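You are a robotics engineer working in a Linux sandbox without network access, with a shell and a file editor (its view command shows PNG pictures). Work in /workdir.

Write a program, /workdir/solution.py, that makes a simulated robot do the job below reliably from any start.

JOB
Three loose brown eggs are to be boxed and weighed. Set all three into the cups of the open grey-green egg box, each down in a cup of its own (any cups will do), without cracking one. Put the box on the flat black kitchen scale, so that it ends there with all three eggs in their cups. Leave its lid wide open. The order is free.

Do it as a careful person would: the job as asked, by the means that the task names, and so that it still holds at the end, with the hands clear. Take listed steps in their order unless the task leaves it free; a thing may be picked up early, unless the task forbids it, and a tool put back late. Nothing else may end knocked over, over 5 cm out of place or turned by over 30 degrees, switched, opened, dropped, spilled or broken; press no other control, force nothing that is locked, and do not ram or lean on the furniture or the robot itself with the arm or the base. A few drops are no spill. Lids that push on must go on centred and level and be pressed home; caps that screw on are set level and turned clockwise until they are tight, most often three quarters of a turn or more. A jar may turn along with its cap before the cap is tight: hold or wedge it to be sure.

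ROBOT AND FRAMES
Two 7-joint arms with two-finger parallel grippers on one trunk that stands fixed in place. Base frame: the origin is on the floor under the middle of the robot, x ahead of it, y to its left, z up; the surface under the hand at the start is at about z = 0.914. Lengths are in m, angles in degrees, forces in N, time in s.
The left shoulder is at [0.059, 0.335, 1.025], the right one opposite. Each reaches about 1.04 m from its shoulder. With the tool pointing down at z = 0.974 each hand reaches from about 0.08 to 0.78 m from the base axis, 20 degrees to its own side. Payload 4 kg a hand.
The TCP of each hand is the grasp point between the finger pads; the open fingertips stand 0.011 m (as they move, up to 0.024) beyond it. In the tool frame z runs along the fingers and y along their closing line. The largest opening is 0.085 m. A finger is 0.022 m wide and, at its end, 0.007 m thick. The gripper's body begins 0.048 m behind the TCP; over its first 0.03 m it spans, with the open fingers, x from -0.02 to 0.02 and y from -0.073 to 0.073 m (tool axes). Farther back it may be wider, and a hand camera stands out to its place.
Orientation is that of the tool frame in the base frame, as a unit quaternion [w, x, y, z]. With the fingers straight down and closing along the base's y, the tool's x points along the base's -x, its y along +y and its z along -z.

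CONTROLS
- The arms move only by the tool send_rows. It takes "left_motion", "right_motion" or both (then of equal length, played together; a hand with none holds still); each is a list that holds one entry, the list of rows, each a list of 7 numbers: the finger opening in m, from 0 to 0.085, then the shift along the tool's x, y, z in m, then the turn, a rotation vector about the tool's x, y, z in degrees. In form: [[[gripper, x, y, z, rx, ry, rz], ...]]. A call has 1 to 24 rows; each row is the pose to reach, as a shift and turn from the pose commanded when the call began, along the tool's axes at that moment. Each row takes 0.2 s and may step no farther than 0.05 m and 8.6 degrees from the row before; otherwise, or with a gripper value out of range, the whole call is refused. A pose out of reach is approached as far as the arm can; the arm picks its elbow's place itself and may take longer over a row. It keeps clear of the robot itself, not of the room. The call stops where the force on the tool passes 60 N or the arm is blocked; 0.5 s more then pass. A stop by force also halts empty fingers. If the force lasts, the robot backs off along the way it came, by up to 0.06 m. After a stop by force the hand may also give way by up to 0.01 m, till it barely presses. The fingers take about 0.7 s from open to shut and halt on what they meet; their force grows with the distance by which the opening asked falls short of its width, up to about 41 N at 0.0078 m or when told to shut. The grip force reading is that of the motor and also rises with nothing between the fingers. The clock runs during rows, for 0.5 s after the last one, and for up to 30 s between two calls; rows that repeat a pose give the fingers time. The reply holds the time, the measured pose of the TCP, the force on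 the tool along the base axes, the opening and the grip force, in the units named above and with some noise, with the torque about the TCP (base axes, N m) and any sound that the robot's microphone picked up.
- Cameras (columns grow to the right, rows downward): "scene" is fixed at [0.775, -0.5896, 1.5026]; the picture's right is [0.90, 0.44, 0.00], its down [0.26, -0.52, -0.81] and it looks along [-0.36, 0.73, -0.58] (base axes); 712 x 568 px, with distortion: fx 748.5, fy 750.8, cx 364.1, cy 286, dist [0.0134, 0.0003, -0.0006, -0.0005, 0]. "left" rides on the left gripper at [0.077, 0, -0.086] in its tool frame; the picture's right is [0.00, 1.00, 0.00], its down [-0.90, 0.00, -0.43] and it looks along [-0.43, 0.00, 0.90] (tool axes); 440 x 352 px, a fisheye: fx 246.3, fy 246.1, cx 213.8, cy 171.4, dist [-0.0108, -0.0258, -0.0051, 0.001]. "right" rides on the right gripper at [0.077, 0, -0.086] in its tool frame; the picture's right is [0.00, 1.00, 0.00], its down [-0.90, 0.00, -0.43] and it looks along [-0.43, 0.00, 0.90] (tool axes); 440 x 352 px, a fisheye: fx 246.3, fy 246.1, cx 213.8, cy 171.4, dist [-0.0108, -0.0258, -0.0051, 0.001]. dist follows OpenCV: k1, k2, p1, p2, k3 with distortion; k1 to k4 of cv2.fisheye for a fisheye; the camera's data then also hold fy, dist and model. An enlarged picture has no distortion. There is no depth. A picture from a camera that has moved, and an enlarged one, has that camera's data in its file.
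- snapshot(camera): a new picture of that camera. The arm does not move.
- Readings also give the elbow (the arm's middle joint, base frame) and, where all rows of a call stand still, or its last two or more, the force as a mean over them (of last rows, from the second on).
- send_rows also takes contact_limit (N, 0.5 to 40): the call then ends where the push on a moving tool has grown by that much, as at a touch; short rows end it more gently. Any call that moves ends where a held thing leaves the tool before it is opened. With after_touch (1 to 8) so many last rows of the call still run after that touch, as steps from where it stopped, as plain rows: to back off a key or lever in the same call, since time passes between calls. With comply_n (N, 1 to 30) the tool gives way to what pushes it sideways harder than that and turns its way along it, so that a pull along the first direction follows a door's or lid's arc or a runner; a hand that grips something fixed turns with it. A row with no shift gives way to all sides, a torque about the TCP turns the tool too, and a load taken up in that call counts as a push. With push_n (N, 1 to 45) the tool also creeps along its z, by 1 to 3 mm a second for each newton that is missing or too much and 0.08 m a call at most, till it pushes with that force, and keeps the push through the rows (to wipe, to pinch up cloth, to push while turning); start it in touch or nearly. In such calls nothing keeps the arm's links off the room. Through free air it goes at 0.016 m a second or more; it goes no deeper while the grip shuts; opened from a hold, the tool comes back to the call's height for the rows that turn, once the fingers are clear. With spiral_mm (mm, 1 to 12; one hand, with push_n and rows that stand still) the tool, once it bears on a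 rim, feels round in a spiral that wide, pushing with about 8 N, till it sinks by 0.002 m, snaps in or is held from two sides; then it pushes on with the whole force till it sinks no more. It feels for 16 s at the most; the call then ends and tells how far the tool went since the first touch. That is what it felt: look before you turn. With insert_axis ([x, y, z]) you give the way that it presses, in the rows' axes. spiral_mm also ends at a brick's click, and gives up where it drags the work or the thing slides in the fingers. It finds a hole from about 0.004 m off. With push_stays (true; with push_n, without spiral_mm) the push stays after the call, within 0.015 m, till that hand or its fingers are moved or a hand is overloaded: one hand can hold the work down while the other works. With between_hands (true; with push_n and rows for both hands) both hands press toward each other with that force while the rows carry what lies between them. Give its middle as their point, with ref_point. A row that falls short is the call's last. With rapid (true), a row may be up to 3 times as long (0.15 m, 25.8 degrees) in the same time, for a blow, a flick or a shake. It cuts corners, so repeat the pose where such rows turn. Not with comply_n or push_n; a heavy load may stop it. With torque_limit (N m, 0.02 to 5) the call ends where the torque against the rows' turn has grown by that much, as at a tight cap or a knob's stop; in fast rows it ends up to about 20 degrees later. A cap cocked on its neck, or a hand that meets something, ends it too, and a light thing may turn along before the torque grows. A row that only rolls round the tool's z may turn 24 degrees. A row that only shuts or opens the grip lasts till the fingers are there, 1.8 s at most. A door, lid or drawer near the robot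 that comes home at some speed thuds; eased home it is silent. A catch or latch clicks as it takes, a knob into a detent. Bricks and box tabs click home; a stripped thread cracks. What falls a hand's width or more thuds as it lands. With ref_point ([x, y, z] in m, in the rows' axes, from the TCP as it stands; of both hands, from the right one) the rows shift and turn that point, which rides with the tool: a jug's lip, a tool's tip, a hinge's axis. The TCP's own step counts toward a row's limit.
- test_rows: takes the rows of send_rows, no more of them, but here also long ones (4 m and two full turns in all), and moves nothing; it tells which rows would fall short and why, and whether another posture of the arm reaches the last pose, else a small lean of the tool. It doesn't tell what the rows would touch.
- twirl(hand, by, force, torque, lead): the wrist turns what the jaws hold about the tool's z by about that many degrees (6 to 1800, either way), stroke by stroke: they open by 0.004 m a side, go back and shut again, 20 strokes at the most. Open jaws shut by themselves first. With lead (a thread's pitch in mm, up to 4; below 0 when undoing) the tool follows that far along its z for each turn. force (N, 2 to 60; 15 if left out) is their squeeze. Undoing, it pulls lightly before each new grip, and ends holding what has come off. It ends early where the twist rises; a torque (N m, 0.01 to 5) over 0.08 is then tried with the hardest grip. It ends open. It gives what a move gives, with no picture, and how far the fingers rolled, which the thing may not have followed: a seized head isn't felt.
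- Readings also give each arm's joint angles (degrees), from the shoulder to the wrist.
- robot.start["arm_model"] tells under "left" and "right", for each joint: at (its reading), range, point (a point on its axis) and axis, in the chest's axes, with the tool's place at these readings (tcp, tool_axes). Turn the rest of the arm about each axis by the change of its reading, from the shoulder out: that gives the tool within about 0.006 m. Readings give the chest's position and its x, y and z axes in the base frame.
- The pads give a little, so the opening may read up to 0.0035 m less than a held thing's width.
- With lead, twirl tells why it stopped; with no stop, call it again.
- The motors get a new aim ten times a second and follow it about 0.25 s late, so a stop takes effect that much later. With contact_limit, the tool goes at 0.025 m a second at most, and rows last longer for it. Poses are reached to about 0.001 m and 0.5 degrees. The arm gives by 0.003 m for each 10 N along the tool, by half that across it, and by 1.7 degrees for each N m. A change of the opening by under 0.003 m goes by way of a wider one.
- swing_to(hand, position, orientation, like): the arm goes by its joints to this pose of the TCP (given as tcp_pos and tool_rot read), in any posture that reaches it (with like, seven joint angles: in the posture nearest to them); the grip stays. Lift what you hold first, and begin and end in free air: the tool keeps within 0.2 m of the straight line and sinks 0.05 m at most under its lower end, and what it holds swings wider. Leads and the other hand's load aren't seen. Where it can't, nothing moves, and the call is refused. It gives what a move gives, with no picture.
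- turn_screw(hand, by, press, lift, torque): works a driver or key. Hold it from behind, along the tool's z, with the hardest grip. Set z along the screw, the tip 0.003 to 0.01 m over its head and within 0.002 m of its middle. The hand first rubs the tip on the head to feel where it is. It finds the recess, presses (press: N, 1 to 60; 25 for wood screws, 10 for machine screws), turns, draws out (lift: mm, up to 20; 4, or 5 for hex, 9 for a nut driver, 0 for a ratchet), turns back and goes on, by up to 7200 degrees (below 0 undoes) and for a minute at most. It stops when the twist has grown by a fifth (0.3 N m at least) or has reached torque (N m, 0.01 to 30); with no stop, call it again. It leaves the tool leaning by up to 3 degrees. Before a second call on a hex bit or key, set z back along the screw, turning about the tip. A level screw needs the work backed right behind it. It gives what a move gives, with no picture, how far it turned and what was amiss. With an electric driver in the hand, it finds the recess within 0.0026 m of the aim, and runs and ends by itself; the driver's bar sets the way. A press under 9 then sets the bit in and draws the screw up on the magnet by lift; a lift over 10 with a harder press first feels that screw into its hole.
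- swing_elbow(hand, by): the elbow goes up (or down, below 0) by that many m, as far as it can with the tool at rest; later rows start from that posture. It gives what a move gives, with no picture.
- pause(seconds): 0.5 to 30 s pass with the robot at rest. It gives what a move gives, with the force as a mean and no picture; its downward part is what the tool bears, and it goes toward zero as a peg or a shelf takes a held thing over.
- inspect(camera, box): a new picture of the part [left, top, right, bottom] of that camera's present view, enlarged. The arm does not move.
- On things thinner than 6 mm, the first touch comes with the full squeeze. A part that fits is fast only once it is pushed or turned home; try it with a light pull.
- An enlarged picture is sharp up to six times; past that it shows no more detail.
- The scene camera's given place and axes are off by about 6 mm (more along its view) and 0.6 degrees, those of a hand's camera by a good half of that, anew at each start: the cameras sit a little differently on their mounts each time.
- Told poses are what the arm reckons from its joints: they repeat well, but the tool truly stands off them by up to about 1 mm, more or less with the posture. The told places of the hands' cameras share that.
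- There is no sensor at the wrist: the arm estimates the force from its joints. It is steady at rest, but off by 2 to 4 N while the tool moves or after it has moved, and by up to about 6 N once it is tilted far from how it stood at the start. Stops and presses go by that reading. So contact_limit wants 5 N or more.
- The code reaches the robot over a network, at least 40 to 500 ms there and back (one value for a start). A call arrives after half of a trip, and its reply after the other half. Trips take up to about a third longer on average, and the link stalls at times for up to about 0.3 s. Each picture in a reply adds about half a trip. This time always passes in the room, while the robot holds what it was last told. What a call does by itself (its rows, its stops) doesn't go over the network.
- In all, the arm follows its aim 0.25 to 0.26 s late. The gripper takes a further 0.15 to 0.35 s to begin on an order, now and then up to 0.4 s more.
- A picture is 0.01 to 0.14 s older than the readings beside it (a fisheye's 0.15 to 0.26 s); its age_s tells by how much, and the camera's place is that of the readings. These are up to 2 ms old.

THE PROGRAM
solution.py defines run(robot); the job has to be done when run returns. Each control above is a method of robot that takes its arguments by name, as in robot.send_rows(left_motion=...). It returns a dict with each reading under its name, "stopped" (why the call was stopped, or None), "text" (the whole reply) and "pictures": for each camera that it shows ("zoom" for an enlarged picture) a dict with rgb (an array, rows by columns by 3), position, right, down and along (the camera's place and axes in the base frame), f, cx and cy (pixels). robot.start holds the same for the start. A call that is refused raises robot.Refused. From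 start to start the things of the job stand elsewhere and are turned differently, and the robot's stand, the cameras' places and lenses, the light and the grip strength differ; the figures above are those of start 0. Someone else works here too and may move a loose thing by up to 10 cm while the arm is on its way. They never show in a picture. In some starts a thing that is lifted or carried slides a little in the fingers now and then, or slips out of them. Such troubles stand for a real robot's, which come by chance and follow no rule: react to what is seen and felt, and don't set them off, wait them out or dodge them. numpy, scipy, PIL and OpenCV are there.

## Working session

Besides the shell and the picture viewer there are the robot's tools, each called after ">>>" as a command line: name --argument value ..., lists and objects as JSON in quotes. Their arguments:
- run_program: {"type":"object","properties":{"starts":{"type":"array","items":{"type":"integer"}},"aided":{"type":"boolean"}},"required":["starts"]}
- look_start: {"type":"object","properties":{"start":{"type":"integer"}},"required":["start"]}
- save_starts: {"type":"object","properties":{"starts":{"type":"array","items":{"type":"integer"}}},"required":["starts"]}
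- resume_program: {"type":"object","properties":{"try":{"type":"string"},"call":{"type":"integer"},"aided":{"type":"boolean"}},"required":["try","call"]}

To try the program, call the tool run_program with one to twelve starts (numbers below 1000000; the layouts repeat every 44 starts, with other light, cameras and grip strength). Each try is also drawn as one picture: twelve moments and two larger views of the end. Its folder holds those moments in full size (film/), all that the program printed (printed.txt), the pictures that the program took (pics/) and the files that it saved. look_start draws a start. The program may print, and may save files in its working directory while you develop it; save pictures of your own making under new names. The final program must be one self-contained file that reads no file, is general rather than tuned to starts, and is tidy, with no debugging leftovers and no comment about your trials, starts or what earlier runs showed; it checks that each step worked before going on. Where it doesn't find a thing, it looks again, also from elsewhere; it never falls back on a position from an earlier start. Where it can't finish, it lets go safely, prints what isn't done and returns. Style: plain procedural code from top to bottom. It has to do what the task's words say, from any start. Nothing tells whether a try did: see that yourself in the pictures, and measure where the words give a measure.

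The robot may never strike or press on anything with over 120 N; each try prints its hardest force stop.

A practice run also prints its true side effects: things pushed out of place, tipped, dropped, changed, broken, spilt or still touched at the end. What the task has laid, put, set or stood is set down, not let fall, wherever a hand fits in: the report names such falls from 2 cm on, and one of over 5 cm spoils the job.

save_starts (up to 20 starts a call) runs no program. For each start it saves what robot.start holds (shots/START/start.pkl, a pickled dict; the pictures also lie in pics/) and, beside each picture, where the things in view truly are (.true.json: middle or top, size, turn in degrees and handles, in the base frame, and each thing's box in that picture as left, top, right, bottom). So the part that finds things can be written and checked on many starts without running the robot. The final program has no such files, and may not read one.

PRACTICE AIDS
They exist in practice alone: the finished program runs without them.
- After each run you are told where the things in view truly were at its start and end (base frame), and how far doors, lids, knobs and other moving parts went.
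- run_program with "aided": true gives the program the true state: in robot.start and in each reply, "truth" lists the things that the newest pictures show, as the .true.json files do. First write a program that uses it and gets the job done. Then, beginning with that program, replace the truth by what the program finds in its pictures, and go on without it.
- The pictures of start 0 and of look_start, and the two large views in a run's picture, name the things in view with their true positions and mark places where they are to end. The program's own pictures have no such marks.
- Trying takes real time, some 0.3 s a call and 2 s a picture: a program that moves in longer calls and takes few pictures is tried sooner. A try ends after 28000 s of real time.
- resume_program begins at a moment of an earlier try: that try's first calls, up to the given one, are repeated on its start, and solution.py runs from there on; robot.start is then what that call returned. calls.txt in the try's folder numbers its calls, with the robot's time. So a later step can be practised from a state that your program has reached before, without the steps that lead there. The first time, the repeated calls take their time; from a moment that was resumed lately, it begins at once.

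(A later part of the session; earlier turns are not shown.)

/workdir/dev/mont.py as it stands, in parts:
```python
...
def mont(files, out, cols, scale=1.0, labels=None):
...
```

```bash
cd /workdir; cat dev/truth.py; cat dev/mont.py; cat dev/fing2.py; ls runs; ls shots/0 shots/0/pics; cat shots/0/pics/*scene*.true.json | head -120
```

```text
import json,pickle,numpy as np
def truth(i):
    T={}
    for c in ['scene','left','right']:
        for t in json.load(open(f'/workdir/shots/{i}/pics/000_{c}.true.json'))['things']:
            k=(t['name'],tuple(t.get('centre',t.get('top',[0]))))
            T[k]=t
    return list(T.values())
def start(i): return pickle.load(open(f'/workdir/shots/{i}/start.pkl','rb'))
import sys, cv2, numpy as np
def mont(files, out, cols, scale=1.0, labels=None):
    ims=[cv2.imread(f) if isinstance(f,str) else f for f in files]
    h=max(i.shape[0] for i in ims); w=max(i.shape[1] for i in ims)
    rows=(len(ims)+cols-1)//cols
    M=np.zeros((rows*h,cols*w,3),np.uint8)
    for k,i in enumerate(ims):
        r,c=divmod(k,cols); M[r*h:r*h+i.shape[0],c*w:c*w+i.shape[1]]=i
        if labels: cv2.putText(M,str(labels[k]),(c*w+5,r*h+20),0,0.7,(0,255,255),2)
    if scale!=1: M=cv2.resize(M,None,fx=scale,fy=scale,interpolation=cv2.INTER_AREA if scale<1 else cv2.INTER_CUBIC)
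    cv2.imwrite(out,M)
from lib import *
from truth import *
from scipy.optimize import least_squares
from scipy.ndimage import map_coordinates
P=[]
for i in range(44):
    s=start(i)
    for c in('left','right'):
        pic=dict(s['pictures'][c]); R=q2R(s[c+'_tool_rot']); p=np.array(s[c+'_tcp_pos'])
        pic['position']=R.T@(pic['position']-p)
        for k in('right','down','along'): pic[k]=R.T@pic[k]
        pic['g']=cv2.GaussianBlur(pic['rgb'][...,1].astype(np.float32),(0,0),0.6); P.append(pic)
nom=dict(P[0]); 
for k in('position','right','down','along'): nom[k]=np.mean([p[k] for p in P],0)
print(nom['position'],nom['along'],np.std([p['position'] for p in P],0))
def hit(uv,ax,val):
    d=rays(nom,uv); return nom['position']+d*(val-nom['position'][ax])/d[ax]
# dark side lies to the right when walking a->b in the picture (y<0 half)
SEG=np.array([[hit(a,ax,v),hit(b,ax,v)] for a,b,ax,v in [
 ((128,214),(132,233),1,-0.0425),((131,248),(116,287),1,-0.0425),((115,209.5),(124,209.5),0,0.009),
 ((102,252),(117,220),1,-0.0425),((112,304),(120,319),0,-0.017),((167,319),(188,321),2,-0.048),((196,322),(210,325),2,-0.048),
 ((81,247),(95,225),0,0.007),((15,294),(26,271),0,0.013)]])
def both(SEG): return np.concatenate([SEG,SEG[:,::-1]*[1,-1,1]])
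tt=np.linspace(0,1,7)
def moved(pic,x):
    q=dict(pic); Rr=Rot.from_rotvec(x[3:]).as_matrix(); q['position']=pic['position']+x[:3]
    for k in('right','down','along'): q[k]=Rr@pic[k]
    return q
def fit(pic,SEG):
    S2=both(SEG); pts=(S2[:,:1]+(S2[:,1:]-S2[:,:1])*tt[:,None]).reshape(-1,3); dr=np.repeat(S2[:,1]-S2[:,0],len(tt),0)
    x=np.zeros(6)
    for reach in(14,7,3,2):
        q=moved(pic,x); uv=project(q,pts); t=project(q,pts+0.01*dr)-uv; t/=np.linalg.norm(t,axis=1)[:,None]; n=np.c_[t[:,1],-t[:,0]]
        o=np.arange(-reach-1,reach+1.01,0.25); W=uv[:,None]+o[:,None]*n[:,None]
        v=map_coordinates(pic['g'],[W[...,1],W[...,0]],order=1,mode='nearest')
        g=v[:,8:]-v[:,:-8]; sc=g/(v[:,:-8]+10) if reach>3 else g
        k=sc.argmax(1); e=o[4:-4][k]; ok=(g.max(1)>12)&(k>0)&(k<g.shape[1]-1)
        tg=uv+e[:,None]*n
        f=lambda x:np.r_[(((project(moved(pic,x),pts)-tg)*n).sum(1))*ok/(0.12*reach+0.1),x[:3]/0.008,x[3:]/0.01]
        r=least_squares(f,x,loss='cauchy',x_scale=[1e-3]*3+[5e-3]*3); x=r.x
    res=((project(moved(pic,x),pts)-tg)*n).sum(1); res[~ok]=np.nan
    return x,res.reshape(len(S2),-1),n.reshape(len(S2),-1,2)
for it in range(5):
    F=[fit(p,SEG) for p in P]; X=np.array([f[0] for f in F]); Rs=np.array([f[1] for f in F]); N=len(SEG)
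    good=np.mean(np.abs(Rs)<0.5,(1,2)); m=np.median(X,0)
    print(it,'inl',np.round(np.percentile(good,[0,5,25,50]),2),'med',np.round(m*1000,2),'sd',np.round(X.std(0)*1000,2),'seg rms',np.round(np.nanmedian(np.abs(Rs),(0,2))[:N],2))
    Rm=np.nanmedian(np.concatenate([Rs[:,:N],Rs[:,N:,::-1]]),0); nn=np.mean([f[2] for f in F],0)[:N]
    c=moved(nom,m)
    for j in range(N):
        a=np.polyfit(tt,Rm[j],1)
        for e,t in((0,0),(1,1)):
            uv=project(c,SEG[j,e])-np.polyval(a,t)*nn[j,-e]; d=np.linalg.norm(SEG[j,e]-c['position'])
            SEG[j,e]=nom['position']+rays(nom,uv)*d
print(np.round(SEG.reshape(-1,6)*1000,2).tolist())
T_=np.array([p['position'] for p in P])-nom['position']; print('corr told vs corr',[round(np.corrcoef(T_[:,k],X[:,k])[0,1],2) for k in range(3)])
print(np.round(np.percentile(X*1000,[0,16,50,84,100],axis=0),1))
004_start0
005_start0
006_start0
007_start0
008_start6
009_start6
shots/0:
pics
start.pkl

shots/0/pics:
000_left.json
000_left.png
000_left.true.json
000_right.json
000_right.png
000_right.true.json
000_scene.json
000_scene.png
000_scene.true.json
{"time_s": 0.0, "things": [{"name": "egg", "centre": [0.518, -0.094, 0.934], "size": [0.042, 0.042, 0.055], "yaw": 111.0, "tilt": 90, "foot_top_z": [0.906, 0.962], "box": [323, 394, 375, 433]}, {"name": "egg box", "centre": [0.696, -0.039, 0.943], "size": [0.156, 0.106, 0.034], "yaw": 74.0, "tilt": 16, "foot_top_z": [0.912, 0.974], "box": [439, 364, 611, 487]}, {"name": "egg", "centre": [0.534, 0.113, 0.933], "size": [0.042, 0.042, 0.055], "yaw": 66.0, "tilt": 98, "foot_top_z": [0.901, 0.966], "box": [417, 294, 454, 326]}, {"name": "egg", "centre": [0.386, -0.197, 0.933], "size": [0.042, 0.042, 0.055], "yaw": -9.0, "tilt": 98, "foot_top_z": [0.901, 0.966], "box": [162, 418, 214, 462]},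 {"name": "kitchen scale pan", "top": [0.673, 0.23, 0.932], "size": [0.146, 0.14], "yaw": -90.0}, {"name": "kitchen scale tare button", "centre": [0.569, 0.175, 0.933], "handles": [[0.569, 0.175, 0.935]], "moves": "slides", "axis": [0.0, 0.0, -1.0], "now": -0.0, "shut_open": [0.0, 0.002], "box": [471, 288, 485, 297]}, {"name": "tea towel", "centre": [0.399, 0.31, 0.917], "corners": [[0.496, 0.175, 0.915], [0.497, 0.448, 0.915], [0.307, 0.446, 0.916], [0.304, 0.172, 0.915]], "top_z": 0.93, "own_corners": [[0.304, 0.172, 0.915], [0.31, 0.171, 0.917], [0.31, 0.181, 0.918], [0.307, 0.182, 0.919]], "lies_open": 0.26, "box": [300, 169, 490, 289]}, {"name": "egg box lid", "centre": [0.587, -0.007, 0.935], "handles": [[0.539, 0.007, 0.968]], "moves": "turns", "axis": [-0.28, -0.96, 0.0], "pivot": [0.642, -0.023, 0.946], "now": 150.0, "shut_open": [0.0, 150.0], "box": [371, 313, 515, 441]}, {"name": "kitchen scale", "centre": [0.655, 0.23, 0.923], "size": [0.17, 0.22, 0.018], "yaw": -90.0, "tilt": 0, "foot_top_z": [0.914, 0.932], "box": [457, 241, 648, 349]}, {"name": "skimmer", "centre": [0.715, -0.385, 0.923], "size": [0.344, 0.105, 0.019], "yaw": 1.0, "tilt": 0, "foot_top_z": [0.914, 0.933], "handles": [[0.601, -0.387, 0.922]]}, {"name": "oven glove", "centre": [0.699, 0.471, 0.928], "size": [0.292, 0.18, 0.028], "yaw": 5.0, "tilt": 0, "foot_top_z": [0.914, 0.942], "box": [514, 180, 728, 260]}]}
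```

View /workdir/start0/pics/000_scene.png

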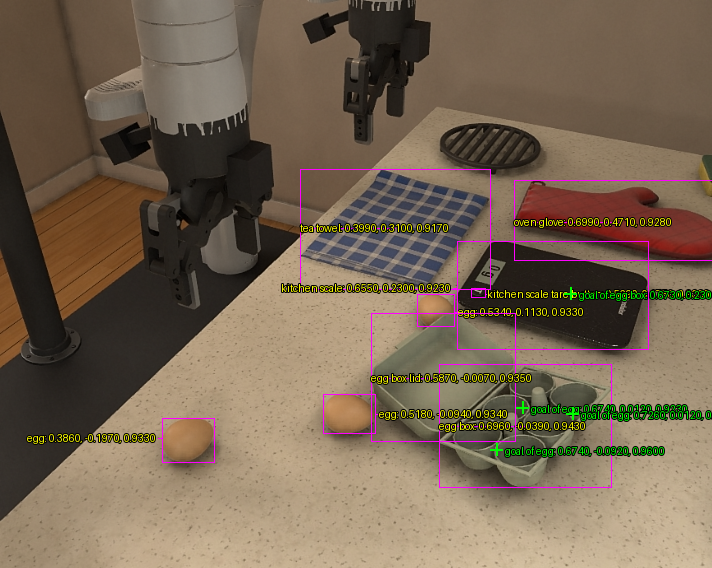

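```bash
cd /workdir; cat dev/emu.py; cat dev/col.py; cat dev/geo.py; cat solution.py | tail -50; ls runs/006_start0 runs/008_start6 runs/008_start6/pics runs/006_start0/pics
```

```text
from lib import *
from truth import start
import sys
s=start(6); M={h:arm(s,h) for h in('left','right')}
def step(m,p,R,q,wr,lam,it=30):
    lo=m['lim'][:,0]; hi=m['lim'][:,1]
    for k in range(it):
        t,Rq,P,X=fk(m,q)
        e=np.r_[p-t,wr*Rot.from_matrix(R@Rq.T).as_rotvec()]
        if np.linalg.norm(e)<1e-4: break
        J=np.vstack([np.cross(X,t-P).T,wr*X.T])
        dq=J.T@np.linalg.solve(J@J.T+lam*np.eye(6),e)
        q=np.clip(q+dq,lo,hi)
    return q
for run in ['008_start6','009_start6']:
    for h,q0,W,q1 in pickle.load(open(f'../runs/{run}/log.pkl','rb'))[:12]:
        q=np.radians(q0); a=vec(*fk(M[h],q)[:2],W[0][5])
        for v in W:
            for f in (.25,.5,.75,1):
                u=a+(v-a)*f; q=step(M[h],u[:3],axes(u),q,0.3,1e-5)
            a=v
        print(h,np.round(q0).astype(int),np.round(q1).astype(int),np.round(np.degrees(q)-q1).astype(int))
from lib import *
from truth import *
from mont import mont
rows=[];ims=[]
for i in range(44):
    s=start(i); T_=truth(i)
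    for c in ('left','right','scene'):
        pic=s['pictures'][c]; L=np.log(cv2.GaussianBlur(pic['rgb'].astype(np.float32),(0,0),1)+4)
        F=np.stack([L[...,0]-L[...,1],L[...,1]-L[...,2],L[...,1]],-1)
        H,W=F.shape[:2]
        g=np.stack(np.meshgrid(np.arange(0.42,0.8,0.01),np.arange(-0.33,0.12,0.01),[0.914]),-1).reshape(-1,3)
        uv=project(pic,g).astype(int); ok=(uv>=0).all(1)&(uv[:,0]<W)&(uv[:,1]<H)
        v=F[uv[ok,1],uv[ok,0]]; ref=np.median(v[v[:,2]>np.percentile(v[:,2],60)],0)
        def at(P):
            u=project(pic,P).astype(int)
            return F[u[1],u[0]]-ref if 20<u[0]<W-20 and 5<u[1]<(200 if c!='scene' else H-5) else None
        for t in T_:
            if t['name'] in('egg','egg box lid','kitchen scale','egg box'):
                x=at(t['centre'])
                if x is not None: rows.append((t['name'],c=='scene',*x))
        rows.append(('ref',c=='scene',*ref))
        if c=='right' and i%4==1:
            D=F-ref; ims+=[pic['rgb'][...,::-1],np.clip(np.stack([128+D[...,1]*400,128-D[...,0]*600,128+D[...,0]*600],-1),0,255).astype(np.uint8)]
for n in():
    for sc in(False,True):
        A=np.array([r[2:] for r in rows if r[0]==n and r[1]==sc]); print(n,'scene' if sc else 'hand',len(A),np.round(np.percentile(A,[2,15,50,85,98],axis=0).T,2).tolist())
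mont(ims[:12],'a.png',4)
import pickle,cv2,numpy as np
from lib import *
from mont import mont
out=pickle.load(open('../runs/006_start0/out.pkl','rb'))
Z={i:out[i]['pictures']['zoom'] for i in [12,15,18,21,13,16,19,22]}
Rb=Rz(74)@Rx(-16); c=np.array([0.696,-0.039,0.943]); o=c-Rb[:,2]*0.017
def tri(obs):
    A=np.zeros((3,3)); b=np.zeros(3); L=[]
    for i,(u,v) in obs.items():
        k=list(Z).index(i); u-=440*(k%4); v-=440*(1+k//4)
        d=rays(Z[i],[u,v]); M=np.eye(3)-np.outer(d,d); A+=M; b+=M@Z[i]['position']; L.append((M,Z[i]['position']))
    P=np.linalg.solve(A,b); return P,[round(1000*np.linalg.norm(M@(P-p)),1) for M,p in L]
for n,obs in dict(fl={12:(77,506),15:(457,646),18:(1144,465),21:(1438,535)},fr={12:(437,613),15:(759,498),21:(1748,610)},bl={12:(30,738),15:(587,861),18:(943,545),21:(1324,692)},br={12:(347,830),15:(877,679),18:(1011,857),21:(1675,824)},
  p1={12:(163,666),15:(630,681),18:(1060,596),21:(1477,613)},p2={12:(277,701),15:(732,622),18:(1093,714),21:(1589,645)},tabA={13:(158,1174),19:(1016,1054)},tabB={13:(245,1200),19:(1023,1141),16:(668,1161)}).items():
    P,e=tri(obs); print(n,np.round(P,4),np.round(Rb.T@(P-o),4),e)
def rect(pic,O,U,V,ulim,vlim,res=4500):
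    u=np.arange(ulim[0],ulim[1],1/res); v=np.arange(vlim[0],vlim[1],1/res)
    a,b=np.meshgrid(u,v); P=O+a[...,None]*U+b[...,None]*V
    uv=project(pic,P).astype(np.float32)
    im=cv2.remap(pic['rgb'][...,::-1],uv[...,0],uv[...,1],cv2.INTER_CUBIC)
    for a in np.arange(np.ceil(ulim[0]*100),ulim[1]*100):
        x=int((a/100-ulim[0])*res); 
        for b in np.arange(np.ceil(vlim[0]*100),vlim[1]*100):
            y=int((b/100-vlim[0])*res); cv2.circle(im,(x,y),1 if a and b else 2,(0,255,255) if a and b else (0,0,255),-1)
            if a==np.ceil(ulim[0]*100): cv2.putText(im,str(int(b)),(2,y+4),0,0.4,(255,255,0),1)
        cv2.putText(im,str(int(a)),(x-6,12),0,0.4,(255,255,0),1)
    return im
H=o+Rb@[0,0.0545,0.034]; Rl=Rb@Rx(30)
print(H, Rb.T@(np.array([0.642,-0.023,0.946])-o))
mont([rect(Z[i],o+Rb[:,2]*0.034,Rb[:,0],Rb[:,1],(-0.09,0.09),(-0.065,0.065)) for i in (12,18)]+[rect(Z[i],H,Rl[:,0],Rl[:,1],(-0.09,0.09),(-0.01,0.12)) for i in (13,19)],'a.png',2)
LOG=[]
def mv(robot,h,p,R,g,dspin=0,step=0.045,ang=8,hold=0,quiet=False,**kw):
    a=vec(*pose(h)); b=vec(p,R,a[5]+dspin)
    n=max(1,int(np.ceil(max(np.linalg.norm((b-a)[:3])/step,np.linalg.norm((b-a)[3:])/ang))))
    V=np.array([a+(b-a)*k/n for k in range(1,n+1)]+[b]*hold)
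    for i in range(0,len(V),20):
        p0,R0=pose(h); W=V[i:i+20]
        rows=[[g,*map(float,R0.T@(v[:3]-p0)),*map(float,Rot.from_matrix(R0.T@axes(v)).as_rotvec(degrees=True))] for v in W]
        q0=S['r'][h+'_joint angles']; t=time.time()
        r=robot.send_rows(**{h+'_motion':[rows]},**kw); S['r']=r
        LOG.append((h,q0,W,r[h+'_joint angles'])); pickle.dump(LOG,open('log.pkl','wb'))
        if not quiet: print('mv',h,np.round(W[-1,:3],4),r[h+'_tcp_pos'],r[h+'_wrist_force'],r[h+'_finger_gap'],r[h+'_grasp_force'],[int(x) for x in r[h+'_joint angles']],r['clock'])
        extra(r)
        if r['stopped']: break
    return r
def rel(near):
    o,Rb=boxpose(); e=T('egg',near); print('    egg in box',np.round(Rb.T@(np.array(e['centre'])-o),4),e['yaw'],e['tilt'],'box',T('egg box')['centre'],T('egg box')['tilt'])
def run(robot):
    S['r']=robot.start
    S['r']=robot.pause(seconds=0.5)
    sc=robot.snapshot(camera='scene')['pictures']['scene']
    h='right'
    o,Rb=boxpose(); az=T('egg box')['yaw']+90
    R=tool(az,0,False)
    c=o+Rb@[0,-0.025,0.034]
    mv(robot,h,c+[0,0,0.05]-R[:,2]*0.014,R,0.0375); rel(c)
    mv(robot,h,c+[0,0,0.015]-R[:,2]*0.014,R,0.0375,step=0.01); rel(c)
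    Rf=Rz(az-90); of=o+Rb@[0,0.04,0]-Rf@[0,0.04,0]
    c2=of+Rf@[0,-0.025,0.034]
    mv(robot,h,c2+[0,0,0.017]-R[:,2]*0.014,R,0.0375,step=0.006); rel(c)
    mv(robot,h,c2+[0,0,0.003]-R[:,2]*0.014,R,0.0375,step=0.002,contact_limit=5); rel(c)
    p=pose(h)[0]
    mv(robot,h,p,R,0.048,hold=1); rel(c)
    mv(robot,h,p+[0,0,0.12],R,0.048); rel(c)
    zoom_at(robot,'scene',sc,c,0.09)
    zoom_at(robot,'scene',sc,[0.67,0.1,0.94],0.12)
    # standing egg: drop tests
    h='left'; e=np.array([0.594,0.1,0.941]); R=tool(-20,10,False)
    for hgt in [0.02,0.035,0.05,0.07,0.10]:
        t=T('egg',e); e=np.array(t['centre'])
        if np.linalg.norm(e[:2]-[0.594,0.1])>0.13 or e[2]<0.92: break
        az=-20 if t['tilt']<30 else (t['yaw']+180)%180-90
        R=Ry(-8)@Rz(az)@DOWN
        p=e-R[:,2]*0.012
        mv(robot,h,p+[0,0,0.07],R,0.07,quiet=True)
        mv(robot,h,p,R,0.07,step=0.02,quiet=True)
        mv(robot,h,p,R,0.0375)
        mv(robot,h,p+[0,0,hgt],R,0.0375,quiet=True); show('egg',e)
        mv(robot,h,p+[0,0,hgt],R,0.07,hold=6,quiet=True); print('drop',hgt); show('egg',e)
        mv(robot,h,p+[0,0,0.1],R,0.07,quiet=True); show('egg',e)
runs/006_start0:
calls.txt
film
film.png
out.pkl
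pics
printed.txt
solution.py

runs/006_start0/pics:
000_left.json
000_left.png
000_right.json
000_right.png
000_scene.json
000_scene.png
005_zoom.json
005_zoom.png
006_zoom.json
006_zoom.png
008_zoom.json
008_zoom.png
009_zoom.json
009_zoom.png
012_zoom.json
012_zoom.png
016_zoom.json
016_zoom.png
017_zoom.json
017_zoom.png
019_zoom.json
019_zoom.png
021_zoom.json
021_zoom.png
022_zoom.json
022_zoom.png
025_zoom.json
025_zoom.png
030_right.json
030_right.png
031_zoom.json
031_zoom.png
032_zoom.json
032_zoom.png
036_right.json
036_right.png
037_zoom.json
037_zoom.png
038_zoom.json
038_zoom.png
042_right.json
042_right.png
043_zoom.json
043_zoom.png
044_zoom.json
044_zoom.png
048_right.json
048_right.png
049_zoom.json
049_zoom.png
050_zoom.json
050_zoom.png

runs/008_start6:
calls.txt
film
film.png
log.pkl
pics
printed.txt
solution.py

runs/008_start6/pics:
000_left.json
000_left.png
000_right.json
000_right.png
000_scene.json
000_scene.png
005_right.json
005_right.png
006_zoom.json
006_zoom.png
010_zoom.json
010_zoom.png
015_right.json
015_right.png
016_zoom.json
016_zoom.png
019_zoom.json
019_zoom.png
022_zoom.json
022_zoom.png
025_zoom.json
025_zoom.png
026_right.json
026_right.png
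```

```bash
cd /workdir/dev; python -c "
from mont import mont
import glob
f=['../runs/006_start0/pics/0%s.png'%n for n in ['30_right','36_right','42_right','48_right','31_zoom','37_zoom','43_zoom','49_zoom']]
f+=['../runs/008_start6/pics/0%s.png'%n for n in ['05_right','06_zoom','15_right','16_zoom']]
mont(f,'a.png',4)
"; cat ../runs/006_start0/calls.txt | cut -c1-220 | tail -30
```

```text
13 18.2 s inspect
14 18.3 s inspect
15 20.1 s send_rows
16 20.2 s inspect
17 22.0 s send_rows
18 22.0 s inspect
19 22.1 s inspect
20 23.9 s send_rows
21 24.0 s inspect
22 25.8 s send_rows
23 32.0 s swing_to
24 33.3 s pause
25 33.4 s snapshot
26 33.4 s inspect
27 33.5 s inspect
28 37.6 s swing_to
29 38.7 s pause
30 38.8 s snapshot
31 38.8 s inspect
32 39.0 s inspect
33 46.1 s swing_to
34 47.2 s pause
35 47.2 s snapshot
36 47.3 s inspect
37 47.4 s inspect
38 53.1 s swing_to
39 54.2 s pause
40 54.3 s snapshot
41 54.4 s inspect
42 54.5 s inspect
```

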